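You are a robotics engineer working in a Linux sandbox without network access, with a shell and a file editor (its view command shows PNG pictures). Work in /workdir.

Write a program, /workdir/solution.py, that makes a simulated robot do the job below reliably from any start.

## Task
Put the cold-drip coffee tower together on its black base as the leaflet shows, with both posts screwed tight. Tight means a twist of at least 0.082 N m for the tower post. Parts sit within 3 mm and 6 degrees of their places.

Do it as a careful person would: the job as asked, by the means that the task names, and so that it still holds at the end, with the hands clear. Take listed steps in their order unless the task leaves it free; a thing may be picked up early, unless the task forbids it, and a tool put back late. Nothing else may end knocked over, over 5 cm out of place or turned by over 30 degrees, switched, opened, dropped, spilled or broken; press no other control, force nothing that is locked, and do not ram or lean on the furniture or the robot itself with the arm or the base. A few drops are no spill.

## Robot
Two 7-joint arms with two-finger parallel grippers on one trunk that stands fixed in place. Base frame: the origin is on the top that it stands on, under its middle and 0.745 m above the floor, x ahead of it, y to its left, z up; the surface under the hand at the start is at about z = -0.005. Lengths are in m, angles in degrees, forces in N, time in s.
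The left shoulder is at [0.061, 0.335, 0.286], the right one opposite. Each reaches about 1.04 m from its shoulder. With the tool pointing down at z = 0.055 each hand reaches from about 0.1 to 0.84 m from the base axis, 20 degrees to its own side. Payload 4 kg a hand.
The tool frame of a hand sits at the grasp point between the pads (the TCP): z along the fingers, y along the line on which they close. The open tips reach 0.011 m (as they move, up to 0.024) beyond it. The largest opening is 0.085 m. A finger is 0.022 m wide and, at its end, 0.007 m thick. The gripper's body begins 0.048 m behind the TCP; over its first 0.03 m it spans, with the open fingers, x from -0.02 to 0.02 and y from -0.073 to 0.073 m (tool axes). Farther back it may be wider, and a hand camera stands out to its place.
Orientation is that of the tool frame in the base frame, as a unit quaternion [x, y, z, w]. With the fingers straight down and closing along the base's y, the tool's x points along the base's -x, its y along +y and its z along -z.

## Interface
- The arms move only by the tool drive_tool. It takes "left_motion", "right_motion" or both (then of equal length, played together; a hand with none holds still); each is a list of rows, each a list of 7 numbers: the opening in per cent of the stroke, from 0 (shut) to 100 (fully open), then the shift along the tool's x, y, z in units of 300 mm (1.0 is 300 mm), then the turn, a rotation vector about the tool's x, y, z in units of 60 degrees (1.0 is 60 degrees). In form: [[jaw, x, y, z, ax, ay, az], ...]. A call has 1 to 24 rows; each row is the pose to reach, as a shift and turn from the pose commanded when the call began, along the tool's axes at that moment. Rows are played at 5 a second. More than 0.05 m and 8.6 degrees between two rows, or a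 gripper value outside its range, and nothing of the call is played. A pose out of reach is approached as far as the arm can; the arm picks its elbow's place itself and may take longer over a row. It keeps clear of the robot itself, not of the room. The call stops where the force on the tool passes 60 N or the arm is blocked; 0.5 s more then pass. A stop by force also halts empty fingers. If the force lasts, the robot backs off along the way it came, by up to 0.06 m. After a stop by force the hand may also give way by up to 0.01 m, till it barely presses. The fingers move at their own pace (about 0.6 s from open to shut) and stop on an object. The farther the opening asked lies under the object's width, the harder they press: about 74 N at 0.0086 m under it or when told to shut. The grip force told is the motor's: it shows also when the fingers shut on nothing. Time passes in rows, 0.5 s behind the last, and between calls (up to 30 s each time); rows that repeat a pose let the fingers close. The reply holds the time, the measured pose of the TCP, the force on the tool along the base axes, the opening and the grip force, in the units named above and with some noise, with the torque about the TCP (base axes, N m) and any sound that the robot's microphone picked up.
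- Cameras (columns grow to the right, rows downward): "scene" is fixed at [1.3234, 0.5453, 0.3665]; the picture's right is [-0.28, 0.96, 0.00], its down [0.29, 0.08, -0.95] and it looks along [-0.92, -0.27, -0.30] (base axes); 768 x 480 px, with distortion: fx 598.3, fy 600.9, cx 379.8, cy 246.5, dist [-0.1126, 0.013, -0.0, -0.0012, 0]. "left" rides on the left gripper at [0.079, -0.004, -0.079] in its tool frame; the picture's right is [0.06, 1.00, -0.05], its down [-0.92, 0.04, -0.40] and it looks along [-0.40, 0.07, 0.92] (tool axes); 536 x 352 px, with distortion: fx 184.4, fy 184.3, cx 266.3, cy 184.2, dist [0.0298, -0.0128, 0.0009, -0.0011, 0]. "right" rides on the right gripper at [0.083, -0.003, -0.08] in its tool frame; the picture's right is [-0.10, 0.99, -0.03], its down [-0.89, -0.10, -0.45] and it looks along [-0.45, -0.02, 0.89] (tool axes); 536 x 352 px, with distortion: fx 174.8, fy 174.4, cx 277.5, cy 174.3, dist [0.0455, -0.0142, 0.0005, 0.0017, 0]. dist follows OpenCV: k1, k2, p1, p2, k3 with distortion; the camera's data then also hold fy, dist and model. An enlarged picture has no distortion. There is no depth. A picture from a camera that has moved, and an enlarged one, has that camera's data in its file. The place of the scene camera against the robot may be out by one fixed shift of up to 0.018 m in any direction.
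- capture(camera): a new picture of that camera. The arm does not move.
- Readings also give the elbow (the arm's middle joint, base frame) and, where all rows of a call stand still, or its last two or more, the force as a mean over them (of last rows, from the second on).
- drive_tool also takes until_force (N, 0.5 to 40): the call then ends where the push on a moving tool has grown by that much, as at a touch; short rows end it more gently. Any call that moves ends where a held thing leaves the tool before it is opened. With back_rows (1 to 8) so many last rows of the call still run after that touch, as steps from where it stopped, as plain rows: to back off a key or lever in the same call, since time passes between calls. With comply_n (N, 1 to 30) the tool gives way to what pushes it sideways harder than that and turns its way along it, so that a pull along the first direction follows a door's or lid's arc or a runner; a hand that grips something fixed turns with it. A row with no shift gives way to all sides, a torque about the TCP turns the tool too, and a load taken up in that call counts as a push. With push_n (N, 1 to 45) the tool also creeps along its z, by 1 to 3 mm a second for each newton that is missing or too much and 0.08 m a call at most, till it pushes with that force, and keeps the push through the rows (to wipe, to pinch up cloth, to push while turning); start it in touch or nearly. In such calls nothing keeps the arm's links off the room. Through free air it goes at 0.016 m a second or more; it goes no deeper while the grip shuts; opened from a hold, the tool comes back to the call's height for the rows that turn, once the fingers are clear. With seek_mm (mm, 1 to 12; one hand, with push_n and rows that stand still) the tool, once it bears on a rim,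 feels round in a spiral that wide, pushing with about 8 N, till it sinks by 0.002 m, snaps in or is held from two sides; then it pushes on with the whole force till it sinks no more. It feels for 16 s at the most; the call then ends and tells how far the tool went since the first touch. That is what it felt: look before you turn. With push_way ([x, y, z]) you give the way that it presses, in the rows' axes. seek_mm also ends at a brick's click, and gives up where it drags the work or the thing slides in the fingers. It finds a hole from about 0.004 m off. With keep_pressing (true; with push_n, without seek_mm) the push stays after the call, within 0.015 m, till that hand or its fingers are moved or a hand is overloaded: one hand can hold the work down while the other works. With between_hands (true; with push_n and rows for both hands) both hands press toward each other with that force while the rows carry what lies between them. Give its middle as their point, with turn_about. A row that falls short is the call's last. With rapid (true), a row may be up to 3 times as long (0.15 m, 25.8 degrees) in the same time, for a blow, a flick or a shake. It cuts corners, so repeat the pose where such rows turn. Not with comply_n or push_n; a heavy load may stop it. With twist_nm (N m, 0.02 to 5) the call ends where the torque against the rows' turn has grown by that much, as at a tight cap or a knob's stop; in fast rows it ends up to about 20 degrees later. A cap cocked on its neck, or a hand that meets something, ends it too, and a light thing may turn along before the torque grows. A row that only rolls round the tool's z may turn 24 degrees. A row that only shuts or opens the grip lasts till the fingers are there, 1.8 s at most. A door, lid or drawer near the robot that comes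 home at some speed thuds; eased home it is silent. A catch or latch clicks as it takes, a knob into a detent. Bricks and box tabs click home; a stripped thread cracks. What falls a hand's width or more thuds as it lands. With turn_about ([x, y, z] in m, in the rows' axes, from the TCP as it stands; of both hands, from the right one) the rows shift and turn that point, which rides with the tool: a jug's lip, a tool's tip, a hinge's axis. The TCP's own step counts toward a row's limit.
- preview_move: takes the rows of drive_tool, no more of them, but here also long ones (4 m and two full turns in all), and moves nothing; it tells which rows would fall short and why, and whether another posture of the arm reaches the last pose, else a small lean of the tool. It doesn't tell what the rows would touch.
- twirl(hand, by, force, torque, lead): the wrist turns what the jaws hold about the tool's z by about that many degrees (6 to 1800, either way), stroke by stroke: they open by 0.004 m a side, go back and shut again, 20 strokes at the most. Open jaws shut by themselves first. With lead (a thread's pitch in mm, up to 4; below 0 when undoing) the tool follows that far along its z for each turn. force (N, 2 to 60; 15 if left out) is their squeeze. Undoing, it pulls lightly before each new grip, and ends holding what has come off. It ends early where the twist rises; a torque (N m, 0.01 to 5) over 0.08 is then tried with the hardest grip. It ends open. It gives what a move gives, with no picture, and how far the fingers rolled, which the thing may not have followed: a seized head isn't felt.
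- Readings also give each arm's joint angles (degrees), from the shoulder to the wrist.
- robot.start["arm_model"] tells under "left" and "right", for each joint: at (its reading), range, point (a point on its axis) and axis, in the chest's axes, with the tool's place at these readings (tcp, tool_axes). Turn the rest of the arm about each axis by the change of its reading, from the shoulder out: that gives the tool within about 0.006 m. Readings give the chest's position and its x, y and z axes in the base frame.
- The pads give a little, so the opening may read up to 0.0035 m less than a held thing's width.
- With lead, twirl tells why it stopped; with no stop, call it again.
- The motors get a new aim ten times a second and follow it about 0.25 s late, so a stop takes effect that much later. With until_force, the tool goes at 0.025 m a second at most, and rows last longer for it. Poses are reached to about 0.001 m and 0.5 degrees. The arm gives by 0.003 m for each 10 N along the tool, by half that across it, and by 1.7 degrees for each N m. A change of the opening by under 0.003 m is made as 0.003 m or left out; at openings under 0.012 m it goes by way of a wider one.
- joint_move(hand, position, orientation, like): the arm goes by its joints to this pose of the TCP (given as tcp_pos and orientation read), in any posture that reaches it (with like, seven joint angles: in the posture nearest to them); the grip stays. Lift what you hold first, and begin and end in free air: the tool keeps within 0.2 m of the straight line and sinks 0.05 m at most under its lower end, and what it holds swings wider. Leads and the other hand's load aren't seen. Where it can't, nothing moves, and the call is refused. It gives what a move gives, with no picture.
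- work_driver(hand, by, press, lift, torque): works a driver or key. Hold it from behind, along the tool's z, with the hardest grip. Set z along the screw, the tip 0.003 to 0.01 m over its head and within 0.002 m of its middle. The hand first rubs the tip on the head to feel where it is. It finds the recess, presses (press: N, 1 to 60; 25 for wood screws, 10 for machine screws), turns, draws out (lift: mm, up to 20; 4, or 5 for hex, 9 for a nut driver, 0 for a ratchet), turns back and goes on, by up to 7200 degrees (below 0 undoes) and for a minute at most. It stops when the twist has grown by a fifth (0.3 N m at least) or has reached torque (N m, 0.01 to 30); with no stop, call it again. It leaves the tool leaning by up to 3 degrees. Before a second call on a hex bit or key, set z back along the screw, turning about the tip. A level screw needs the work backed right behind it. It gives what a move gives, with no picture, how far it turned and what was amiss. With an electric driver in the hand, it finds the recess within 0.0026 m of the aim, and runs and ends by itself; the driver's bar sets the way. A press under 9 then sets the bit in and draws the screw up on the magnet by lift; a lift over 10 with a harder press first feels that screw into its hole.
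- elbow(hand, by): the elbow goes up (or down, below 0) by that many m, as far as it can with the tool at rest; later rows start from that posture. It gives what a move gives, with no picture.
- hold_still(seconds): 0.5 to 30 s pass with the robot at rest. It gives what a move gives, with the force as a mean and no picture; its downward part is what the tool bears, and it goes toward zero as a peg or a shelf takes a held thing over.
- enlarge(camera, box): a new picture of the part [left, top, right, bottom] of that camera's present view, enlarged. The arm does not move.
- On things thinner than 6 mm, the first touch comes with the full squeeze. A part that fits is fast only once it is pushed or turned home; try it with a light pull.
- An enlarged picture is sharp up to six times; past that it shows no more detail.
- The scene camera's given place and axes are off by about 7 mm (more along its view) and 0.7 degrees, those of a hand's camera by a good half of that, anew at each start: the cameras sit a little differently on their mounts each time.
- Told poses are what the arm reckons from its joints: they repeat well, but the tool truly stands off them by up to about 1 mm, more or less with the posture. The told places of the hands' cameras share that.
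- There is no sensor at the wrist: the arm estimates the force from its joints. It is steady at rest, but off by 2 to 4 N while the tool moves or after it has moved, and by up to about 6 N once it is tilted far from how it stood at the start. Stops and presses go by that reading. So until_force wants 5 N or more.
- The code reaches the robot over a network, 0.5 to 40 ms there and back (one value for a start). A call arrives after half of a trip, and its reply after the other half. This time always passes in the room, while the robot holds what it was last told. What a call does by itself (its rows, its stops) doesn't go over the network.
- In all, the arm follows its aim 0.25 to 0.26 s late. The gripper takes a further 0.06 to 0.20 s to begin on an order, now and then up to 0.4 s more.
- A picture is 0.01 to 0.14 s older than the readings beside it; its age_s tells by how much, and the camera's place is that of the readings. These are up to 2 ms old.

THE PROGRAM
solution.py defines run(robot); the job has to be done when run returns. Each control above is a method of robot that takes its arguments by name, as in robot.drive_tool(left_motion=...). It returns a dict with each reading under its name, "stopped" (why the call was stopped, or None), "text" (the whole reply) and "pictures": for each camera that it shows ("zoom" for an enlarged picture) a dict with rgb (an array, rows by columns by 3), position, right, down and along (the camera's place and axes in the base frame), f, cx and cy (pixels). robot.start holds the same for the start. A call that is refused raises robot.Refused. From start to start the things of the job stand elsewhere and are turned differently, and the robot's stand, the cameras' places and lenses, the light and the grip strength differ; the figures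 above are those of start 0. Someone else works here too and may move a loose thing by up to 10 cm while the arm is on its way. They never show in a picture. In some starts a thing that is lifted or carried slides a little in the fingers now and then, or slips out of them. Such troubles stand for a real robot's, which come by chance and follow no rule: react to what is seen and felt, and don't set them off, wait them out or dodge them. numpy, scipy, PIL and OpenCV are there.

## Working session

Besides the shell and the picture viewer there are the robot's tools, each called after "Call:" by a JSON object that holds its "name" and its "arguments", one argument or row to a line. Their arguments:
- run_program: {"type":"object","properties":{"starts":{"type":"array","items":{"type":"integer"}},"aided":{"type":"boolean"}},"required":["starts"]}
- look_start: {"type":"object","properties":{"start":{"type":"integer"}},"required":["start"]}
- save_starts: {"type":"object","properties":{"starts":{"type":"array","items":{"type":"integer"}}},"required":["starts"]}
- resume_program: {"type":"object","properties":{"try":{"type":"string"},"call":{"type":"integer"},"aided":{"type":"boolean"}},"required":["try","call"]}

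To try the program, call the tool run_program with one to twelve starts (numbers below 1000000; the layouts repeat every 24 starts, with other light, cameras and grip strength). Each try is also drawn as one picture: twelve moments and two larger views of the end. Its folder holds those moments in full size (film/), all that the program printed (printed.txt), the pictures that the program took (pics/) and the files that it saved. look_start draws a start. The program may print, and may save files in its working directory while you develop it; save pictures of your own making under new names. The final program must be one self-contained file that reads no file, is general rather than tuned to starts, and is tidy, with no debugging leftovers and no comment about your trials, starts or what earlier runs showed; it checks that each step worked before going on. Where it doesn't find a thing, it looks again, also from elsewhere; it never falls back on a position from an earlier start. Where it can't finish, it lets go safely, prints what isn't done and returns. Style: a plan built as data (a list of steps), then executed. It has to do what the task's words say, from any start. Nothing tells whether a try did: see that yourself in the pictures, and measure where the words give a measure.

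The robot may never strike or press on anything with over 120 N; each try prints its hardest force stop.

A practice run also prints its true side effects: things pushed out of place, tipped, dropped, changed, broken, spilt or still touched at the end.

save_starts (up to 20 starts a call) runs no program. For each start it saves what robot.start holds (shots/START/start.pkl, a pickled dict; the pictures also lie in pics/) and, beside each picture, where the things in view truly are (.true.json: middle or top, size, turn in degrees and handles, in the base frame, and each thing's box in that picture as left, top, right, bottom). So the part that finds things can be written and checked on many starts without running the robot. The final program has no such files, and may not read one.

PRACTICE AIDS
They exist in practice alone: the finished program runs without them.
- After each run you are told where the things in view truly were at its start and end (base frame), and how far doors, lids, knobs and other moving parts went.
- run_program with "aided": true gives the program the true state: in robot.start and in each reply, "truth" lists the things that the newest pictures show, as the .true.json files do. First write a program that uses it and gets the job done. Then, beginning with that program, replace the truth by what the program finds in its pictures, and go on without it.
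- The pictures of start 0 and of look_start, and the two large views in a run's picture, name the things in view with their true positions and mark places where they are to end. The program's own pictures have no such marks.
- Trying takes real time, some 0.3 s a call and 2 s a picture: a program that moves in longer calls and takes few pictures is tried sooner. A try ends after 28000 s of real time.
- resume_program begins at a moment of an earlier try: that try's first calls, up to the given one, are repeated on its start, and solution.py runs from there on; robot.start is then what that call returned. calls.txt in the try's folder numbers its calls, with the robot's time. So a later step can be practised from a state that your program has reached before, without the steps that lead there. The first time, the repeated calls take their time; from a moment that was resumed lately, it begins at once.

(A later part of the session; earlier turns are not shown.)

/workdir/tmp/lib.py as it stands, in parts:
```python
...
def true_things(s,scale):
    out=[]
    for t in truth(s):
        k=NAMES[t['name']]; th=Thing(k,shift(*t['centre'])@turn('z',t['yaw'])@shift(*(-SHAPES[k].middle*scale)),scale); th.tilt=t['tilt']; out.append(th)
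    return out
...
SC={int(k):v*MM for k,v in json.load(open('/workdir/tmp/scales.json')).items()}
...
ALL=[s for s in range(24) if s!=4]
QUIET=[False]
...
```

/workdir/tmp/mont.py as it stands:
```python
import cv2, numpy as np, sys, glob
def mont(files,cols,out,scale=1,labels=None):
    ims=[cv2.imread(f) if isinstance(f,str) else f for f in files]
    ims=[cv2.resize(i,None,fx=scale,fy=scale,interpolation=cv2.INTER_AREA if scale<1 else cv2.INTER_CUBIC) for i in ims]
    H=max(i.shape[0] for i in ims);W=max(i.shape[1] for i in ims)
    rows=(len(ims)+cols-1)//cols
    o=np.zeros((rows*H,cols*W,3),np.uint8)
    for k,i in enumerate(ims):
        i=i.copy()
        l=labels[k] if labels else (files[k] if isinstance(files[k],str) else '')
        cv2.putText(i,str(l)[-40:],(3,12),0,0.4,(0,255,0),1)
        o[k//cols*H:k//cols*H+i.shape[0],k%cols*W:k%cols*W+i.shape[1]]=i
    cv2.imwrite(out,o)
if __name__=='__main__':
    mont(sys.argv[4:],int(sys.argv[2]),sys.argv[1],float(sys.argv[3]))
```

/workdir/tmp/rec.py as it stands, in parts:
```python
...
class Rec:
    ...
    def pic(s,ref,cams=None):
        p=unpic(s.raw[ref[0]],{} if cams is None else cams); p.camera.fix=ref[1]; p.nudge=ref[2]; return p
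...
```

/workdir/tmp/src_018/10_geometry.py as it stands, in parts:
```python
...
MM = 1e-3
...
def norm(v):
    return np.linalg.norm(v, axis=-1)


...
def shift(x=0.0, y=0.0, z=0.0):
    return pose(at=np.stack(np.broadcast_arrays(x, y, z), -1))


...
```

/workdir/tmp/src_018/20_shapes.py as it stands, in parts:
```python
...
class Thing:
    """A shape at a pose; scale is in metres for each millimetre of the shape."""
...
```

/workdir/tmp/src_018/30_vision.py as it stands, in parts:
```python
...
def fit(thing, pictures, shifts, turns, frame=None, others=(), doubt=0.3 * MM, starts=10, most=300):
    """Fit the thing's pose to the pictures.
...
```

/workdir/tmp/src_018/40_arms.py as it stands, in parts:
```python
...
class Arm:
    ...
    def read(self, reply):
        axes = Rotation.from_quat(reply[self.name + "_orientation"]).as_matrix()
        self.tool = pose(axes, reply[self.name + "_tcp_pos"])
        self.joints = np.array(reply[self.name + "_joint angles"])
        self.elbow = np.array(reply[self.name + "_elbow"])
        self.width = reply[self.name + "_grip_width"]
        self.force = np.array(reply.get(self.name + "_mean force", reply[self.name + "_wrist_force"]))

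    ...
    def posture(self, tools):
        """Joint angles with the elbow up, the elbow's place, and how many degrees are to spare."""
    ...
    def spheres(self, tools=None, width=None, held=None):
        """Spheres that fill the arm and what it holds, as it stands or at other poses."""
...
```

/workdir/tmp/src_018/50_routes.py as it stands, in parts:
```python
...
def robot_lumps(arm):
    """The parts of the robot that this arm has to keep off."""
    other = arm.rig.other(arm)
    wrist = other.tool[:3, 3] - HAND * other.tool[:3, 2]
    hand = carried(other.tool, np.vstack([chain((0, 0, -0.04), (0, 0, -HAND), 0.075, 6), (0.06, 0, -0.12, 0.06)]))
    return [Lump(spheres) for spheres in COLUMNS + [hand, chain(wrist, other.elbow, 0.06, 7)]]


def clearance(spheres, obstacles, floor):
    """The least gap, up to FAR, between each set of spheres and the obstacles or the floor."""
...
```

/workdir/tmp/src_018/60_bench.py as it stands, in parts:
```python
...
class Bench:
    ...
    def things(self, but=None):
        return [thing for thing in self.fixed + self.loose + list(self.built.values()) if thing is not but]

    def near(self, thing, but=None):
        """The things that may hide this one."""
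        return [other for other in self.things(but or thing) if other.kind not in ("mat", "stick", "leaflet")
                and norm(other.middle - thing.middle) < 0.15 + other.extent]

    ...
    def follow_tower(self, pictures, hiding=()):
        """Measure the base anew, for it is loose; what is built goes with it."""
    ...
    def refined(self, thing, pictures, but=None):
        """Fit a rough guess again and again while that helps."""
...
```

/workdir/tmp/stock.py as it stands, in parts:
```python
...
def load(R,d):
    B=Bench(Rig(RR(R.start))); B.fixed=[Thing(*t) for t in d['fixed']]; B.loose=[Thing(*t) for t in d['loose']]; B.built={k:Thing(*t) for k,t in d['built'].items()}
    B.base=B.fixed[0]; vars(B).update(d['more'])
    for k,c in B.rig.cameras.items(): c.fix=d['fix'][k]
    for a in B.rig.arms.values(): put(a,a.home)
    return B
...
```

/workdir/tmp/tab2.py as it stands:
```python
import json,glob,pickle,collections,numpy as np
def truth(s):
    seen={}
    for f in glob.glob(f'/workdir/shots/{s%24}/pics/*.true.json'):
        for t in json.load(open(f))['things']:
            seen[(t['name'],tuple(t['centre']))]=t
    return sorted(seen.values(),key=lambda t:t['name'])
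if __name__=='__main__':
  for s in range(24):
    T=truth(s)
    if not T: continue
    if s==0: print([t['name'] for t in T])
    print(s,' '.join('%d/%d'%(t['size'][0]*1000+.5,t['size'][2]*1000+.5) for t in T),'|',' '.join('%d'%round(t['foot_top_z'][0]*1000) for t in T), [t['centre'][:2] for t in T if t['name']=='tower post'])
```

View /workdir/start0/pics/000_scene.png

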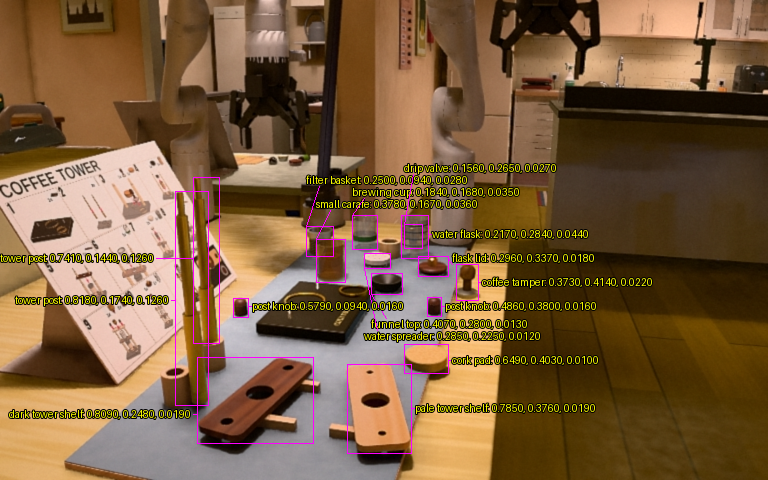

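```bash
cd /workdir && ls runs runs/018_start1 shots tmp; cat tmp/rec.py tmp/stock.py tmp/plan.py tmp/lib.py | head -150; cat runs/018_start1/log.txt | tail -70
```

```text
runs:
003_start5
004_start5
005_start11
005_start7
006_start7
007_start10
007_start20
008_start0
008_start15
009_start10
009_start17
009_start18
009_start19
009_start2
009_start20
009_start22
009_start3
010_start18
010_start2
010_start3
011_start18
012_start18
013_start3
014_start2
015_start2
016_start2
017_start0
017_start18
017_start2
017_start20
017_start3
018_start0
018_start1
018_start10
018_start18
018_start2
018_start20
018_start3
018_start5

runs/018_start1:
calls.txt
film
film.png
log.txt
pics
printed.txt
rec.pkl
replies.txt
solution.py

shots:
0
1
10
11
12
13
14
15
16
17
18
19
2
20
21
22
23
3
5
6
7
8
9

tmp:
a.png
a11.png
a7.png
b.png
b11.png
b7.png
base.py
bench0.pkl
bench10.pkl
bench15.pkl
bench17.pkl
bench18.pkl
bench19.pkl
bench2.pkl
bench20.pkl
bench22.pkl
bench3.pkl
cal.py
cal0.pkl
cal10.pkl
cal15.pkl
cal17.pkl
cal18.pkl
cal19.pkl
cal2.pkl
cal20.pkl
cal22.pkl
cal3.pkl
cmds.py
det0.pkl
det1.pkl
dev.py
dev_main.py
dump.py
ed.py
kin.py
lib.py
main_survey.py
mk.py
models.py
mont.py
o0
o1
p1.txt
plan.py
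rec.py
refbase.py
refit.py
rep.py
restudy.py
scales.json
src_017
src_018
stats.py
stock.py
study.py
t.py
t2.py
tab.py
tab2.py
from lib import *
import copy
def un(t): return Group([un(x) for x in t[1]],t[2]) if t[0]=='G' else Thing(*t)
class Rec:
    def __init__(s,run):
        s.dir=sorted(glob.glob(f'/workdir/runs/{run}'))[-1]; f=open(s.dir+'/rec.pkl','rb'); s.raw={}; s.fits=[]; s.states={}; s.cache={}; s.stocks=[]
        while 1:
            try: r=pickle.load(f)
            except Exception: break
            if r[0]=='pic': s.raw[r[1]]=r[2]
            elif r[0]=='fit': s.fits.append(r[1])
            elif r[0]=='state': s.states[r[1]]=r[2]
            elif r[0]=='stock': s.stocks.append(r[1])
            elif r[0]=='start': s.start=r[1]
            elif r[0]=='survey': s.survey=r[1:]
    def pic(s,ref,cams=None):
        p=unpic(s.raw[ref[0]],{} if cams is None else cams); p.camera.fix=ref[1]; p.nudge=ref[2]; return p
    def args(s,f): return dict(thing=un(f['thing']),pictures=[s.pic(r) for r in f['pics']],others=[un(o) for o in f['others']],**{k:f[k] for k in('shifts','turns','frame','doubt','starts','most')})
    def show(s,f,width=520,lines=True):
        out=[]
        for r in f['pics']:
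            p=s.pic(r); im=draw(p,[un(f['out'])] if lines else [],width/p.size[0],others=[un(o) for o in f['others']],most=900)
            cv2.putText(im,'%d %s %s %.2f'%(f['call'],f['step'],f['who'],f['score']),(4,14),0,0.45,(0,255,255),1); out.append(im)
        return out
def tile(ims,cols,name='/workdir/tmp/a.png'):
    H=max(i.shape[0] for i in ims); W=max(i.shape[1] for i in ims); rows=-(-len(ims)//cols); M=np.zeros((rows*H,cols*W,3),np.uint8)
    for k,i in enumerate(ims): M[k//cols*H:k//cols*H+i.shape[0],k%cols*W:k%cols*W+i.shape[1]]=i
    cv2.imwrite(name,M)
if __name__=='__main__':
    R=Rec(sys.argv[1]); who=sys.argv[2].split(','); calls=[int(a) for a in sys.argv[3:]]
    ims=[im for f in R.fits if f['call'] in calls and (f['who'] in who or who==['all']) for im in R.show(f,int(os.environ.get('W',520)),not os.environ.get('RAW'))]
    tile(ims,int(os.environ.get('C',3)))
from rec import *
import lib
class RR:
    class Refused(Exception): pass
    def __init__(s,st): s.start=st
def put(a,T): a.tool=a.aim=T; a.elbow=a.posture(T)[1]
def load(R,d):
    B=Bench(Rig(RR(R.start))); B.fixed=[Thing(*t) for t in d['fixed']]; B.loose=[Thing(*t) for t in d['loose']]; B.built={k:Thing(*t) for k,t in d['built'].items()}
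    B.base=B.fixed[0]; vars(B).update(d['more'])
    for k,c in B.rig.cameras.items(): c.fix=d['fix'][k]
    for a in B.rig.arms.values(): put(a,a.home)
    return B
def restock(run,k):
    R=Rec(run); d=R.stocks[k]; B=load(R,d); cams={}; P=[R.pic(r,cams) for r in d['pics']]
    B.take_stock(P,d['spot'],[Thing(*h) for h in d['hints']]); return B,P
from lib import *
import lib
def bench(s):
    d=pickle.load(open(f'/workdir/tmp/bench{s}.pkl','rb')); B=Bench(Rig(FakeRobot(s)))
    B.fixed=[Thing(*t) for t in d['fixed']]; B.loose=[B.settled(Thing(*t)) for t in d['loose']]; B.base=B.fixed[0]; B.floor=d['floor']
    for a in B.rig.arms.values(): put(a,a.home)
    return B
def put(a,T): a.tool=a.aim=T; a.elbow=a.posture(T)[1]
def follow(a,poses,**k):
    put(a,poses[-1]); a.width=a.opening if not a.held else a.width
Arm.follow=follow
if __name__=='__main__':
  for s in map(int,sys.argv[1:]):
    B=bench(s); U=Builder(B); out=[]; t0=time.time(); lib.note=lambda *a:out.append(' '.join('%.1f'%x if isinstance(x,float) else str(x) for x in a[1:]))
    for st in PLAN:
      try:
        seat=U.seat(st)
        if st.action=='tighten':
            p=B.built[st.name]; c=choose(B,p,[(p.pose,0)],0.06,0,0); h=B.rig.other(c.arm); put(h,h.home); put(c.arm,p.pose@c.spin@c.grasp.pose); U.hold_down(h); h.lift(0.03); B.park(h); put(c.arm,c.arm.home); continue
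        c=U.best_choice(st.kind,lambda t:[(shift(z=h*MM)@seat.pose,h/8) for h in st.short],st.rims[0]*seat.scale+0.03)
        out.append(st.kind[:4]+(':NONE' if c.arm is None else ':%s%d%s(%.1f)'%(c.arm.name[0],c.grasp.tilt,'/%d+%d'%(c.grasp.pose[0,3]/MM,round((c.seat[2,3]-seat.pose[2,3])/MM)) if 'shelf' in st.kind else '',c.cost)))
        B.loose.remove(c.thing); B.built[st.name]=seat
      except Trouble as e: out.append('!!'+str(e)); B.built[st.name]=seat
    print(s,'%.0fs'%(time.time()-t0),*out)
import os,sys,glob,json,pickle,time
os.environ.setdefault('OMP_NUM_THREADS','1'); os.environ.setdefault('OPENBLAS_NUM_THREADS','1')
sys.path.insert(0,'/workdir/tmp')
from mont import mont
from tab2 import truth
from dev import load, rect
for _f in sorted(glob.glob('/workdir/src/[0-8]*.py')): exec(compile(open(_f).read(),_f,'exec'))
np.set_printoptions(precision=2,suppress=True,linewidth=160)
NAMES={'cork pad':'cork pad','coffee tamper':'tamper','small carafe':'carafe','funnel top':'funnel','dark tower shelf':'dark shelf','pale tower shelf':'pale shelf','brewing cup':'cup','filter basket':'basket','water spreader':'spreader','post knob':'knob','drip valve':'valve','water flask':'flask','flask lid':'lid','tower post':'post','base':'base'}
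class Cam:
    def __init__(s,name): s.name=name; s.arm=name!='scene'; s.fix=np.eye(4); s.doubt=[10]*3+[0.7]*3 if name=='scene' else [3]*3+[0.4]*3
def true_things(s,scale):
    out=[]
    for t in truth(s):
        k=NAMES[t['name']]; th=Thing(k,shift(*t['centre'])@turn('z',t['yaw'])@shift(*(-SHAPES[k].middle*scale)),scale); th.tilt=t['tilt']; out.append(th)
    return out
def draw(pic,things,zoom=1,crop=None,others=(),gamma=0.7,most=400,size=None):
    im=(255*(pic.rgb[:,:,::-1]/255.)**gamma).astype(np.uint8); o=np.zeros(2)
    if crop is not None:
        u=pic.pixels(crop.skin()); c=(u.min(0)+u.max(0))/2; h=(u.max(0)-u.min(0)).max()*0.6+4
        zoom=(size or 300)/(2*h); o=c-h; W=H=size or 300
    else: W,H=(pic.size*zoom).astype(int)
    im=cv2.warpAffine(im,np.array([[zoom,0,-o[0]*zoom],[0,zoom,-o[1]*zoom]]),(W,H),flags=cv2.INTER_CUBIC)
    for t in things:
        P,T,w=t.outline(pic.eye,most); sh=pic.shows(P,[x for x in others if x is not t])
        for u,ww,s_ in zip((pic.pixels(P)-o)*zoom,w,sh):
            if 0<=u[0]<W-1 and 0<=u[1]<H-1 and s_: cv2.circle(im,(int(u[0]*16),int(u[1]*16)),12,(0,255,0) if ww==1 else (255,0,255),-1,cv2.LINE_8,4)
    return im
SC={int(k):v*MM for k,v in json.load(open('/workdir/tmp/scales.json')).items()}
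def refine(kind,build,par,inst,widths=(2,1.5,1,0.7,0.5,0.35,0.3,0.25,0.25),prior=1.5,up=True):
    """inst: list of [thing, pictures, others]"""
    from scipy.spatial import cKDTree
    names=list(par); x0=np.array([par[n] for n in names],float)+np.random.rand(len(names))*3e-3; x=x0.copy(); n=len(x)
    mk=lambda x:build(**dict(zip(names,x)))
    for w in widths:
        SHAPES[kind]=sh=mk(x); tree=cKDTree(sh.edges[:,:3])
        keep=Shape._distance_field; Shape._distance_field=lambda s:None
        D=np.array([(mk(x+1e-6*e).edges[:,:3]-sh.edges[:,:3])/1e-6 for e in np.eye(n)]); Shape._distance_field=keep
        size=n+6*len(inst)+2*sum(len(i[1]) for i in inst); H=np.zeros((size,size)); g=np.zeros(size)
        H[range(n),range(n)]+=prior**-2; g[:n]-=(x-x0)*prior**-2; c=n+6*len(inst); sc=[]
        for k,I in enumerate(inst):
            I[0]=th=Thing(kind,I[0].pose,I[0].scale); i6=np.arange(n+6*k,n+6*k+6)
            H[i6,i6]+=np.r_[[3*MM]*3,[(0.01 if up else 1)*DEG]*2,2*DEG]**-2.
            for p in I[1]:
                t=trace(th,p,3*w*MM,I[2],1500); ii=np.r_[np.arange(n),i6,c,c+1]; H[[c,c+1],[c,c+1]]+=(0.15*MM)**-2; c+=2
                if t is None: continue
                idx=tree.query(within(th.pose,t.points)/th.scale)[1]
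                J=np.c_[np.einsum('pni,ni->np',D[:,idx],t.normals@th.pose[:3,:3])*th.scale,levers(t.normals,t.points-th.pose[:3,3]),t.across]
                wd=np.hypot(w*MM,0.6*t.depth)[:,None]
                a=t.strength*np.exp(-0.5*(t.offsets/wd)**2); sc.append(a.max(1)@t.weight/t.weight.sum()); a=a**2; a/=a.sum(1,keepdims=True)+0.02; a*=(200*t.weight/((0.2*MM)**2+(0.6*t.depth)**2))[:,None]
                H[np.ix_(ii,ii)]+=(J.T*a.sum(1))@J; g[ii]+=J.T@(a*t.offsets).sum(1)
        d=np.linalg.solve(H,g); x+=d[:n]
        for k,I in enumerate(inst): I[0].pose=nudged(I[0].pose,d[n+6*k:n+6*k+6])
    SHAPES[kind]=mk(x)
    for I in inst: I[0]=Thing(kind,I[0].pose,I[0].scale)
    sd=np.sqrt(np.diag(inv(H)))[:n]
    print(kind,'score %.2f'%np.mean(sc),len(sc),', '.join('%s=%.2f%s'%(a,b,'?' if e>0.25 else '') for a,b,e in zip(names,x,sd)))
    par.update(zip(names,x))
def unpic(d,cams):
    rgb=cv2.imdecode(np.frombuffer(d['png'],np.uint8),1); T=d['told']
    c=cams.setdefault(d['camera'],Cam(d['camera'])); c.mount=d['mount']
    p=Picture(c,dict(right=T[:3,0],down=T[:3,1],along=T[:3,2],position=T[:3,3],f=d['f'],cx=d['centre'][0],cy=d['centre'][1],rgb=rgb,covered=np.unpackbits(d['covered'])[:rgb.shape[0]*rgb.shape[1]].reshape(rgb.shape[:2])>0),d['blockers'])
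    p.d={k:v for k,v in d.items() if k not in('png','covered')}; p.tag=d.get('tag'); return p
def survey(s):
    f=sorted(glob.glob(f'/workdir/runs/*_start{s}/survey.pkl'))[-1]; cams={}
    return [unpic(d,cams) for d in pickle.load(open(f,'rb'))],cams
def six(T): return step_between(np.eye(4),T)/([MM]*3+[DEG]*3)
class FakeRobot:
    class Refused(Exception): pass
    def __init__(s,n): s.start=pickle.load(open(f'/workdir/shots/{n}/start.pkl','rb'))
def start_pics(s):
    rig=Rig(FakeRobot(s)); out=[]
    for n,c in rig.cameras.items():
        d=dict(c.lens); K=np.array([[d['f'],0,d['cx']],[0,d['fy'],d['cy']],[0,0,1]]); K2=K.copy(); K2[1,1]=d['f']
        d['rgb']=cv2.undistort(d['rgb'],K,d['dist'],None,K2); out.append(Picture(c,d,c.blockers()))
    return out
ALL=[s for s in range(24) if s!=4]
QUIET=[False]
def note(*a):
[618 993s 1630r]   lower 17.51 [ 0.16  0.21 17.97] False [-0.3  0.5 -3.2]
[619 995s 1631r]   lower 12.51 [-0.08  0.06 12.67] False [ 0.4  0.5 -1.6]
[620 996s 1632r]    settled 0 [-0.12 -0.06  0.14 -0.1   0.13  0.  ]
[621 998s 1636r]   lower -2.00 [-0.18  0.26 -0.33] False [-0.4  0.9  3.5]
[625 1001s 1640r]   tower 0.62 1.28 [-0.32 -0.31  0.   -0.   -0.   -0.03]
[626 1001s 1641r]   anchor right 0.83 0.15 [0.03 0.03 0.16 0.   0.01 0.12]
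[627 1001s 1641r]   anchor scene 0.85 0.74 [ 0.07  0.34  0.02  0.    0.   -0.  ]
[627 1001s 1641r]   sits 0.61 0.60 1.72 [ 0.34  0.06 -0.52 -0.27  0.09  0.  ]
[627 1001s 1642r] first knob right 0 -0.00 1.02
[630 1007s 1646r]   sight 0.48 1.00 0.46 [-0.1 -0.8  0.4]
[633 1010s 1648r]   sight 0.59 1.00 0.75 [-0.3  0.4 -0.1]
[635 1012s 1650r]    settled 1 [-0.41  0.03 -0.65  0.09  0.23 -0.17]
[636 1014s 1650r]   grip 22.10 21.82
[641 1021s 1660r]   tower 0.59 1.33 [ 0.02  0.28  0.    0.   -0.   -0.  ]
[642 1021s 1661r]   anchor right 0.65 0.10 [ 0.12 -0.26  0.02 -0.   -0.   -0.02]
[643 1021s 1661r]   anchor scene 0.81 0.23 [-0.03  0.14  0.15  0.    0.   -0.  ]
[643 1021s 1662r]   held 0.57 0.57 1.26 [0.67 0.48 0.13 0.07 0.2  0.  ]
[646 1025s 1665r]    settled 2 [-0.04 -0.   -0.58  0.11  0.04  0.15]
[647 1028s 1669r]   lower 11.01 [-0.12 -0.22 11.  ] False [ 0.8  1.2 -1.4]
[648 1029s 1672r]   lower 3.00 [-0.02 -0.02  2.7 ] False [ 1.4  1.2 -0.4]
[649 1030s 1676r]   lower -2.00 [-0.06  0.    0.3 ] False [1.6 0.9 3.4]
[653 1033s 1681r]   tower 0.59 1.32 [-0.07 -0.04  0.   -0.   -0.   -0.03]
[654 1033s 1681r]   anchor right 0.86 0.08 [ 0.05 -0.55  0.04  0.    0.    0.01]
[655 1033s 1682r]   anchor scene 0.82 0.35 [-0.01  0.08  0.08  0.    0.   -0.  ]
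[655 1033s 1682r]   sits 0.57 0.58 2.00 [ 0.33  0.25 -0.02  0.48 -0.42 -0.  ]
[655 1033s 1683r] second knob right 0 -0.00 1.04
[658 1039s 1686r]   sight 0.55 1.00 0.65 [ 0.1 -0.5  0.3]
[661 1041s 1688r]   sight 0.60 1.00 0.79 [0.1 0.1 0.1]
[664 1045s 1690r]    settled 2 [-0.35  0.26  0.85  0.2  -0.2   0.01]
[665 1046s 1691r]   grip 22.10 21.82
[670 1052s 1700r]   tower 0.60 1.27 [-0.09  0.07  0.   -0.   -0.    0.04]
[671 1052s 1700r]   anchor right 0.69 0.11 [ 0.12 -0.29  0.14 -0.    0.    0.02]
[672 1052s 1701r]   anchor scene 0.81 0.27 [ 0.02  0.17  0.04  0.    0.   -0.  ]
[672 1052s 1701r]   held 0.55 0.55 1.22 [-0.1   0.23  0.42 -0.04  1.01  0.  ]
[675 1057s 1705r]    settled 2 [-0.1  -0.12  0.03  0.02  0.32  0.11]
[676 1059s 1710r]   lower 11.01 [ 0.2  -0.08 11.68] False [1.4 1.7 0.1]
[677 1060s 1713r]   lower 3.00 [-0.06 -0.2   2.48] False [ 1.7  1.3 -0.7]
[678 1062s 1717r]   lower -2.00 [-0.1  -0.08  0.38] False [0.5 0.8 2.9]
[682 1064s 1723r]   tower 0.59 1.29 [-0.03  0.1  -0.   -0.   -0.   -0.05]
[683 1064s 1724r]   anchor right 0.88 0.08 [ 0.31 -0.21 -0.05  0.    0.    0.04]
[684 1064s 1724r]   anchor scene 0.83 0.31 [ 0.01  0.11  0.04  0.    0.   -0.  ]
[684 1064s 1724r]   sits 0.60 0.60 2.00 [ 0.26  0.07  0.08  0.19 -0.4   0.  ]
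[684 1064s 1724r] flask right 0 -0.00 0.59
[687 1070s 1728r]   sight 0.71 1.00 1.28 [ 0.9 -0.3  0.3]
[690 1073s 1730r]   sight 0.70 1.00 1.26 [-0.4  0.2 -0.2]
[691 1074s 1731r]    settled 0 [-0.38 -0.22 -0.07  0.09  0.15  0.03]
[692 1075s 1734r]   grip 54.70 56.04
[693 1076s 1736r] TROUBLE flask it has slipped out of the fingers
[773 1144s 1798r]   tower 0.57 5.11 [ 0.45 -0.01  0.    0.   -0.    0.04]
[773 1144s 1799r] found lid 0.84 [252. 176.  21.] 0.39
[773 1144s 1822r] found flask 0.83 [78. 59. 25.] 89.93
[773 1144s 1822r] TROUBLE flask there is no way to take it
[855 1226s 1888r]   tower 0.59 4.75 [-0.08 -0.05  0.   -0.   -0.    0.04]
[855 1226s 1888r] found lid 0.81 [251. 176.  21.] 0.37
[855 1226s 1939r] TROUBLE flask it is not to be seen
[940 1315s 2012r]   tower 0.56 5.20 [-0.19 -0.08  0.   -0.   -0.    0.09]
[940 1315s 2012r] found lid 0.84 [252. 176.  21.] 0.48
[940 1315s 2062r] TROUBLE flask it is not to be seen
[1026 1403s 2138r]   tower 0.58 4.65 [-0.03  0.13  0.   -0.    0.   -0.14]
[1026 1403s 2138r] found lid 0.89 [252. 176.  21.] 0.23
[1026 1403s 2162r] found flask 0.87 [78. 59. 25.] 89.88
[1026 1403s 2163r] TROUBLE flask there is no way to take it
[1107 1488s 2231r]   tower 0.57 5.04 [ 0.01  0.05 -0.    0.   -0.    0.07]
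[1107 1488s 2231r] found flask 0.87 [78. 59. 24.] 90.06
[1107 1488s 2231r] found lid 0.82 [252. 176.  21.] 0.20
[1107 1488s 2232r] TROUBLE flask there is no way to take it
[1193 1548s 2284r]   tower 0.60 5.01 [ 0.   -0.12  0.    0.    0.   -0.02]
[1193 1548s 2284r] found lid 0.89 [252. 176.  21.] 0.46
[1193 1548s 2311r] found flask 0.76 [78. 59. 24.] 90.09
[1193 1548s 2312r] TROUBLE flask there is no way to take it
```

```bash
cd /workdir && grep -h -B3 -A1 TROUBLE runs/018_start0/log.txt | cut -c1-220; grep -h "valve \(left\|right\)" runs/018_start0/log.txt; grep -c . runs/018_start0/replies.txt; grep -h -o "out of reach[^|]*" runs/018*/replies.txt | cut -c1-300 | sort | uniq -c | head; for r in runs/017* runs/018*; do echo $r $(grep TROUBLE $r/log.txt | cut -c1-90 | head -4); done; python - <<'E'
import json
print(json.load(open('/workdir/shots/15/pics/000_scene.true.json')).__repr__()[:1500])
E
```

```text
[213 450s 955r]   twirl 900.00 None None
[214 488s 1067r]   twirl 303.00 the twist at the wrist rose to the torque asked for None
[215 499s 1099r]   twirl 2.00 the twist at the wrist rose to the torque asked for None
[216 500s 1101r] TROUBLE second post there is no free way for the arm
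[300 572s 1169r]   tower 0.71 8.05 [ 0.98  1.06  0.    0.   -0.   -0.18]
--
[508 873s 1520r]   sight 0.59 1.00 1.08 [ 0.4 -0.3  0.1]
[510 875s 1521r]    settled 1 [-0.42  0.24 -0.43 -0.12 -0.03  0.46]
[511 876s 1523r]   grip 51.70 51.69
[513 883s 1530r] TROUBLE cup drive_tool was refused: row 1 steps farther than a row can; nothing moved
[517 896s 1543r]   lower 3.00 [-1.73  0.17  2.97] False [-0.7  0.2  0.2]
--
[722 1136s 1788r]   sits 0.78 0.78 1.88 [ 0.33 -0.01 -0.04  0.03 -0.01 -0.04]
[722 1136s 1788r] valve right 23 7.06 3.29
[728 1151s 1797r]   sight 0.76 0.85 0.77 [-0.2 -1.1 -0.2]
[730 1153s 1798r] TROUBLE valve drive_tool was refused: row 1 steps farther than a row can; nothing moved
[808 1220s 1854r]   tower 0.64 4.69 [-0.07  0.13 -0.    0.   -0.    0.07]
--
[808 1220s 1855r] found valve 0.82 [157. 267.  27.] 1.18
[808 1220s 1855r] valve right 23 7.06 3.34
[812 1231s 1861r]   sight 0.76 0.85 0.76 [ 0.2 -1.3 -0.2]
[814 1232s 1863r] TROUBLE valve drive_tool was refused: row 1 steps farther than a row can; nothing moved
[892 1297s 1921r]   tower 0.62 4.76 [-0.11  0.01  0.   -0.   -0.    0.03]
--
[892 1297s 1932r] found knob 0.77 [581.  96.  16.] 1.07
[892 1297s 1933r] valve right 23 7.06 3.53
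[896 1321s 1945r]   sight 0.74 0.85 0.75 [-0.8 -1.2 -0.4]
[898 1323s 1946r] TROUBLE valve drive_tool was refused: row 1 steps farther than a row can; nothing moved
[974 1384s 2003r]   tower 0.62 4.63 [-0.04  0.06  0.   -0.   -0.   -0.01]
--
[1117 1573s 2222r]   grip 18.70 18.76
[1122 1580s 2230r]   tower 0.66 1.10 [ 0.01 -0.09  0.    0.   -0.   -0.02]
[1123 1580s 2230r]   anchor right 0.00 0.00 [0. 0. 0. 0. 0. 0.]
[1123 1580s 2230r] TROUBLE lid its seat is not to be seen
[1126 1588s 2237r]   lower 3.00 [ 0.03 -0.53  2.66] False [-1.9  0.5 -1.3]
[722 1136s 1788r] valve right 23 7.06 3.29
[808 1220s 1855r] valve right 23 7.06 3.34
[892 1297s 1933r] valve right 23 7.06 3.53
[974 1384s 2014r] valve right 15 4.34 4.28
1348
      2 out of reach, approached as far as the arm can: row 1 (row 1: the arm would meet the other arm; short by 0.004 m and 0.0 degrees) 
      1 out of reach, approached as far as the arm can: row 1 (row 1: the arm would meet the other arm; short by 0.005 m and 0.0 degrees) 
      1 out of reach, approached as far as the arm can: row 1 (row 1: the arm would meet the other arm; short by 0.027 m and 0.0 degrees) 
      1 out of reach, approached as far as the arm can: row 1 (row 1: the arm would meet the other arm; short by 0.028 m and 0.0 degrees) 
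      1 out of reach, approached as far as the arm can: row 1 (row 1: the arm would meet the other arm; short by 0.029 m and 0.0 degrees) 
      1 out of reach, approached as far as the arm can: row 2 (row 2: the arm would meet the other arm; short by 0.003 m and 0.0 degrees) 
      1 out of reach, approached as far as the arm can: row 3 (row 3: the arm would meet the other arm; short by 0.024 m and 0.0 degrees) 
      1 out of reach, approached as far as the arm can: row 3 (row 3: the arm would meet the other arm; short by 0.026 m and 0.0 degrees) 
runs/017_start0
runs/017_start18
runs/017_start2
runs/017_start20
runs/017_start3
runs/018_start0 [216 500s 1101r] TROUBLE second post there is no free way for the arm [513 883s 1530r] TROUBLE cup drive_tool was refused: row 1 steps farther than a row can; n [730 1153s 1798r] TROUBLE valve drive_tool was refused: row 1 steps farther than a row can [814 1232s 1863r] TROUBLE valve drive_tool was refused: row 1 steps farther than a row can
runs/018_start1 [283 605s 1185r] TROUBLE carafe it is not where it was [693 1076s 1736r] TROUBLE flask it has slipped out of the fingers [773 1144s 1822r] TROUBLE flask there is no way to take it [855 1226s 1939r] TROUBLE flask it is not to be seen
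runs/018_start10
runs/018_start18
runs/018_start2
runs/018_start20 [290 665s 1368r] TROUBLE tamper it is not where it was [459 848s 1554r] TROUBLE funnel it has slipped out of the fingers [682 1101s 1832r] TROUBLE basket its seat is not to be seen
runs/018_start3 [232 544s 1179r] TROUBLE tamper it is not where it was
runs/018_start5
{'time_s': 0.0, 'things': [{'name': 'cork pad', 'centre': [0.653, 0.063, 0.009], 'size': [0.058, 0.058, 0.014], 'yaw': 155.0, 'tilt': 0, 'foot_top_z': [0.002, 0.016], 'box': [358, 344, 402, 372]}, {'name': 'coffee tamper', 'centre': [0.645, 0.176, 0.009], 'size': [0.04, 0.04, 0.056], 'yaw': 117.0, 'tilt': 98, 'foot_top_z': [-0.022, 0.041], 'box': [436, 327, 483, 365]}, {'name': 'small carafe', 'centre': [0.208, 0.295, 0.036], 'size': [0.054, 0.054, 0.068], 'yaw': -120.0, 'tilt': 0, 'foot_top_z': [0.002, 0.07], 'box': [434, 224, 462, 261]}, {'name': 'funnel top', 'centre': [0.369, 0.178, 0.012], 'size': [0.056, 0.056, 0.02], 'yaw': 87.0, 'tilt': 0, 'foot_top_z': [0.002, 0.022], 'box': [395, 272, 427, 292]}, {'name': 'dark tower shelf', 'centre': [0.675, -0.169, 0.018], 'size': [0.172, 0.056, 0.008], 'yaw': 126.0, 'tilt': 0, 'foot_top_z': [0.014, 0.022], 'box': [119, 341, 263, 408]}, {'name': 'pale tower shelf', 'centre': [0.758, -0.119, 0.018], 'size': [0.172, 0.056, 0.008], 'yaw': 123.0, 'tilt': 0, 'foot_top_z': [0.014, 0.022], 'box': [152, 367, 310, 445]}, {'name': 'brewing cup', 'centre': [0.223, 0.111, 0.036], 'size': [0.055, 0.055, 0.066], 'yaw': 68.0, 'tilt': 7, 'foot_top_z': [-0.001, 0.073], 'box': [344, 230, 375, 268]}, {'name': 'filter basket', 'centre': [0.314, -0.009, 0.028], 'size': [0.056, 0.056, 0.052], 'yaw': -59.0, 'tilt': 0, 'foot_top_z': [0.002, 0.054], 'box': [285, 252, 317, 287]}, {'name': 'water spreader', 'centre': [0.328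, 0.402, 0.011], 'size': [0.054, 0
```

```bash
cd /workdir/tmp && cat > t.py <<'E'
from stock import *
for run in sorted(glob.glob('/workdir/runs/018*')):
    R=Rec(run.split('/')[-1])
    for k,d in enumerate(R.stocks[:3]):
        B=load(R,d); cams={}; P=[R.pic(r,cams) for r in d['pics']]; QUIET[0]=True
        B.follow_tower(P); out=[]; t0=time.time()
        for n,t in B.built.items():
            f=fit(t,P,(1,1,1),(0.5,0.5,0),t.pose,B.near(t))
            g=B.refined(t,P,t)
            out.append('%s %.2f/%.2f s%.1f d%.1f'%(n[:3]+n[-1],f.quality,g.quality,f.seen,norm(g.thing.middle-t.middle)/MM))
        print(run[-7:],k,'%.0fs'%(time.time()-t0),' | '.join(out))
E
python t.py
```

```text
_start0 0 1s firt 1.10/1.10 s7.4 d0.3 | sect 1.10/1.10 s8.0 d0.5
_start0 1 2s firt 1.05/1.05 s4.7 d0.6 | sect 1.09/1.08 s3.8 d0.2 | cord 0.85/0.91 s3.0 d1.1 | tamr 1.02/1.02 s5.8 d0.4 | care 0.86/0.97 s1.9 d0.8 | funl 0.89/0.90 s2.2 d0.7 | darf 1.17/1.18 s6.5 d1.0
_start0 2 3s firt 0.97/0.95 s2.9 d0.5 | sect 1.01/1.02 s2.5 d0.5 | cord 0.80/0.85 s2.7 d2.2 | tamr 0.96/0.96 s5.4 d0.4 | care 0.93/0.91 s1.8 d0.5 | funl 0.92/0.93 s1.7 d0.8 | darf 1.02/1.02 s4.2 d0.7 | cupp 0.99/1.01 s2.1 d0.9 | bast 0.86/0.88 s2.3 d0.9 | sprr 0.99/1.01 s2.9 d1.3 | palf 1.17/1.17 s7.3 d0.6
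_start1 0 1s firt 1.06/1.06 s7.4 d0.4 | sect 1.01/1.01 s7.8 d0.3 | cord 0.88/0.88 s7.4 d0.8 | tamr 0.99/1.00 s8.2 d0.1
_start1 1 4s firt 1.00/1.00 s2.5 d3.2 | sect 0.98/0.98 s3.0 d0.9 | cord 0.69/0.70 s3.2 d1.3 | tamr 0.94/0.93 s5.2 d0.5 | care 0.89/0.91 s2.4 d0.1 | funl 0.71/0.71 s2.5 d0.2 | darf 0.94/0.94 s4.1 d0.3 | cupp 0.96/0.95 s2.1 d0.5 | bast 0.81/0.80 s2.5 d0.5 | sprr 1.03/1.02 s2.5 d1.4 | palf 1.15/1.17 s4.2 d0.7 | vale 0.95/0.95 s4.8 d0.7 | firb 1.01/1.01 s5.8 d0.6 | secb 1.04/1.04 s4.3 d0.5
_start1 2 4s firt 0.98/0.99 s2.5 d0.7 | sect 0.96/0.97 s2.9 d0.8 | cord 0.73/0.77 s2.8 d2.4 | tamr 0.97/0.97 s5.5 d0.6 | care 0.92/0.96 s2.1 d0.6 | funl 0.80/0.81 s1.9 d0.2 | darf 0.96/0.97 s4.1 d0.3 | cupp 0.98/0.97 s2.6 d0.4 | bast 0.89/0.89 s2.9 d0.5 | sprr 0.99/1.00 s2.5 d0.9 | palf 1.17/1.20 s4.6 d0.8 | vale 0.98/0.98 s5.1 d0.5 | firb 1.03/1.03 s6.0 d0.6 | secb 1.01/1.01 s7.9 d0.7
start20 0 1s firt 0.97/0.97 s7.3 d0.9 | sect 1.03/1.04 s7.8 d0.7 | cord 0.85/0.86 s7.6 d1.5
start20 1 2s firt 1.01/1.01 s7.0 d0.8 | sect 0.98/0.98 s6.9 d0.6 | cord 0.81/0.82 s7.6 d1.3 | tamr 0.96/0.97 s8.4 d0.9 | care 1.10/1.10 s7.9 d0.6
start20 2 3s firt 1.01/1.01 s5.0 d1.0 | sect 1.02/1.02 s4.1 d0.6 | cord 0.84/0.85 s2.6 d1.2 | tamr 0.93/0.93 s7.5 d1.0 | care 0.89/0.92 s1.6 d1.6 | funl 0.68/0.74 s2.3 d1.4 | darf 0.97/0.97 s7.2 d1.3 | cupp 0.95/1.03 s7.2 d1.1
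_start3 0 1s firt 1.07/1.07 s7.9 d0.5 | sect 1.14/1.13 s8.1 d0.4 | cord 0.95/0.95 s7.8 d0.6
```

```bash
cd /workdir/tmp && cat > t.py <<'E'
from lib import *
for s in ALL:
    T=truth(s); odd=[(t['name'],t['tilt'],t['centre']) for t in T if t['tilt']>2]
    posts=[np.array(t['centre']) for t in T if t['name']=='tower post']
    d=norm(posts[0]-posts[1])/SC.get(s,MM) if len(posts)==2 else -1
    if odd or abs(d-90)>4 or len(T)<16: print(s,len(T),odd,'post dist %.0f'%d)
print(sorted({t['name'] for t in truth(0)}))
E
python t.py; sed -n '/^\[727\]/,/^\[731\]/p' ../runs/018_start0/replies.txt | cut -c1-900
```

```text
2 16 [('cork pad', 11, [0.682, -0.006, 0.011])] post dist 89
3 16 [('flask lid', 17, [0.161, 0.067, 0.019])] post dist 90
5 16 [('cork pad', 12, [0.671, -0.019, 0.007])] post dist 62
7 16 [] post dist 106
8 16 [('cork pad', 12, [0.612, 0.055, 0.008])] post dist 124
9 16 [] post dist 115
10 16 [('cork pad', 12, [0.652, 0.109, 0.002])] post dist 90
12 16 [] post dist 64
15 16 [('brewing cup', 7, [0.223, 0.111, 0.036]), ('coffee tamper', 98, [0.645, 0.176, 0.009])] post dist 65
16 16 [] post dist 101
17 16 [('cork pad', 14, [0.533, 0.2, 0.009]), ('filter basket', 16, [0.596, 0.149, 0.026]), ('funnel top', 20, [0.184, 0.309, 0.012])] post dist 90
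18 16 [('water spreader', 21, [0.247, 0.321, 0.006])] post dist 89
19 16 [('drip valve', 90, [0.228, 0.249, 0.029])] post dist 112
20 16 [('filter basket', 84, [0.404, 0.379, 0.015]), ('funnel top', 17, [0.592, 0.092, 0.006])] post dist 99
21 16 [] post dist 107
22 16 [('small carafe', 13, [0.137, 0.066, 0.028])] post dist 118
23 16 [('water spreader', 16, [0.471, 0.26, 0.012])] post dist 110
['brewing cup', 'coffee tamper', 'cork pad', 'dark tower shelf', 'drip valve', 'filter basket', 'flask lid', 'funnel top', 'pale tower shelf', 'post knob', 'small carafe', 'tower post', 'water flask', 'water spreader']
[727] drive_tool {'right_motion': (10, [52.82, -92.4, 2.13, 220.86, -0.03, 0.09, 0.06])} 
    t: 1151.3 | left_tcp_pos: [0.27, 0.6197, 0.4003] | left_orientation: [0.866, 0.501, 0.001, -0.002] | left_wrist_force: [-0.3, 0.2, 1.0] | left_moment: [0.05, 0.0, 0.16] | left_grip_width: 0.0625 | left_grasp_force: 0.0 | left_joint angles: [-26.7, 5.7, 31.4, 84.0, -2.9, 90.9, -2.1] | left_elbow: [0.0982, 0.356, 0.7041] | right_tcp_pos: [0.1546, 0.2595, 0.282] | right_orientation: [0.79, 0.58, 0.159, -0.118] | right_wrist_force: [-1.8, 0.1, 1.0] | right_moment: [-0.18, -0.3, 0.08] | right_grip_width: 0.0527 | right_grasp_force: 0.1 | right_joint angles: [57.9, 31.0, -40.9, 81.9, 33.1, 54.8, -33.2] | right_elbow: [0.179, -0.1531, 0.6491] | right hand out of reach, approached as far as the arm can: row 3 (row 3: the arm would meet the other arm; short by 0.024 m and 0.0 degrees) | right joints allow a turn about the tool's z of: [200.0, -230.0] | chest position: [0.0002, 0.0001, 0.2858]
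[729] drive_tool {'right_motion': (7, [52.82, -78.09, 0.06, 183.49, -0.07, 0.08, 0.05])} 
    t: 1152.1 | left_tcp_pos: [0.2699, 0.6197, 0.4004] | left_orientation: [0.866, 0.501, 0.001, -0.002] | left_wrist_force: [-0.3, 0.2, 1.0] | left_moment: [0.06, -0.01, 0.16] | left_grip_width: 0.0625 | left_grasp_force: 0.2 | left_joint angles: [-26.7, 5.7, 31.4, 84.0, -2.9, 90.9, -2.1] | left_elbow: [0.0982, 0.356, 0.7041] | right_tcp_pos: [0.1545, 0.2597, 0.2813] | right_orientation: [0.791, 0.579, 0.159, -0.118] | right_wrist_force: [-2.3, -0.2, -0.1] | right_moment: [-0.05, -0.44, 0.1] | right_grip_width: 0.0527 | right_grasp_force: 0.0 | right_joint angles: [57.9, 31.1, -40.9, 82.0, 33.2, 54.7, -33.3] | right_elbow: [0.179, -0.153, 0.6481] | right hand out of reach, approached as far as the arm can: row 1 (row 1: the arm would meet the other arm; short by 0.027 m and 0.0 degrees) | right joints allow a turn about the tool's z of: [20.0, -140.0] | chest position: [0.0002, 0.0001, 
[730] drive_tool {'right_motion': (15, [52.82, -28.68, 0.06, 67.67, -0.02, 0.02, -0.0]), 'until_force': 9} 
    t: 1152.9 | left_tcp_pos: [0.2699, 0.6197, 0.4004] | left_orientation: [0.866, 0.501, 0.001, -0.002] | left_wrist_force: [-0.3, 0.2, 1.0] | left_moment: [0.06, -0.02, 0.15] | left_grip_width: 0.0625 | left_grasp_force: 0.1 | left_joint angles: [-26.7, 5.7, 31.4, 84.0, -2.9, 90.9, -2.1] | left_elbow: [0.0982, 0.356, 0.7041] | right_tcp_pos: [0.1544, 0.2597, 0.2813] | right_orientation: [0.791, 0.579, 0.158, -0.118] | right_wrist_force: [-2.4, -0.3, 0.1] | right_moment: [-0.03, -0.45, 0.07] | right_grip_width: 0.0527 | right_grasp_force: 0.2 | right_joint angles: [57.9, 31.1, -40.9, 82.0, 33.2, 54.7, -33.3] | right_elbow: [0.179, -0.153, 0.6481] | right hand out of reach, approached as far as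 the arm can: row 1 (row 1: the arm would meet the other arm; short by 0.005 m and 0.0 degrees) | right joints allow a turn about the tool's z of: [20.0, -140.0] | chest position: [0.0002, 0.0001, 
[731] drive_tool {'right_motion': (17, [52.82, -178.62, 443.61, -165.36, -16.9, -8.5, 49.31])} 
```

```bash
cd /workdir/tmp && cat > t.py <<'E'
from stock import *
import lib
# B: blocked parking after tighten, start 0
R=Rec('018_start0'); d=R.states['tighten second post']; B=load(R,d)
import re
txt=open(R.dir+'/replies.txt').read().split('[216] ')[1].split('\n')[1]
rep={}
for item in txt.split(' | '):
    if ': ' in item:
        k,v=item.strip().split(': ',1)
        try: rep[k]=eval(v)
        except: pass
for a in B.rig.arms.values(): a.read(rep); a.aim=a.tool; a.opening=a.width; print(a.name,a.tool[:3,3],a.joints,a.posture(a.tool)[0],a.posture(a.tool)[2],a.elbow)
h=min(B.rig.arms.values(),key=lambda a:a.tool[2,3])
tools=shift(z=np.arange(0,0.4,0.02))@h.tool
print(h.name); print(clearance(h.spheres(tools),B.things(),B.floor)/MM)
for l in robot_lumps(h): print(clearance(h.spheres(tools),[l],-1)/MM)
print(h.posture(tools)[2])
# start 15 post
d=pickle.load(open('bench15.pkl','rb'))
st=[Thing(*t) for t in d['fixed'] if t[0]=='stand']; po=[t for t in true_things(15,SC[15]) if t.kind=='post']
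for p in po: print([round(norm((p.middle-s.middle)[:2])/s.scale,1) for s in st])
print([t[0] for t in d['loose']])
E
python t.py; ls ../runs/008_start15; python - <<'E'
import cv2
im=cv2.imread('/workdir/shots/15/pics/000_scene.png'); cv2.imwrite('/workdir/tmp/a.png',cv2.resize(im[140:480,0:520],None,fx=2,fy=2,interpolation=cv2.INTER_CUBIC))
E
```

```text
left [0.61 0.2  0.23] [  1.8  40.8 -23.6  64.   15.1  78.   85.1] [13.29 38.59  0.   64.7  -0.5  76.68 95.13] 35.32293278226224 [0.33 0.33 0.61]
right [0.48 0.16 0.07] [  18.1   56.   -30.4   83.9  -14.2   30.1 -101.4] [ 34.87  51.34   0.    84.75 -52.9   40.69 -74.42] 56.248630257894504 [ 0.39 -0.23  0.52]
right
[ 3.2   3.2   3.2   3.2   3.99  5.83  5.83  5.83  5.83  5.83  8.47 12.13 28.05 30.   30.   30.   30.   30.   30.   30.  ]
[30. 30. 30. 30. 30. 30. 30. 30. 30. 30. 30. 30. 30. 30. 30. 30. 30. 30. 30. 30.]
[30. 30. 30. 30. 30. 30. 30. 30. 30. 30. 30. 30. 30. 30. 30. 30. 30. 30. 30. 30.]
[30. 30. 30. 30. 30. 30. 30. 30. 30. 30. 30. 30. 30. 30. 30. 30. 30. 30. 30. 30.]
[30. 30. 30. 30. 30. 30. 30. 30. 30. 30. 30. 30. 30. 30. 30. 30. 30. 30. 30. 30.]
[ 30.    30.    30.    30.    30.    25.5   18.44  15.06  15.73   5.93  -5.11 -10.95 -10.86  -5.46   5.28  16.23  16.55  18.72  16.25  17.8 ]
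[30. 30. 30. 30. 30. 30. 30. 30. 30. 30. 30. 30. 30. 30. 30. 30. 30. 30. 30. 30.]
[56.25 56.65 57.23 57.98 58.91 60.02 60.85 58.72 56.5  54.17 51.76 49.25 46.64 43.94 41.14 38.23 35.18 31.98 28.58 24.93]
[np.float64(0.8), np.float64(90.7)]
[np.float64(63.7), np.float64(28.7)]
['spreader', 'carafe', 'dark shelf', 'flask', 'knob', 'valve', 'pale shelf', 'cork pad', 'funnel', 'lid', 'knob', 'post', 'cup', 'tamper', 'basket']
calls.txt
film
film.png
pics
printed.txt
solution.py
survey.pkl
```

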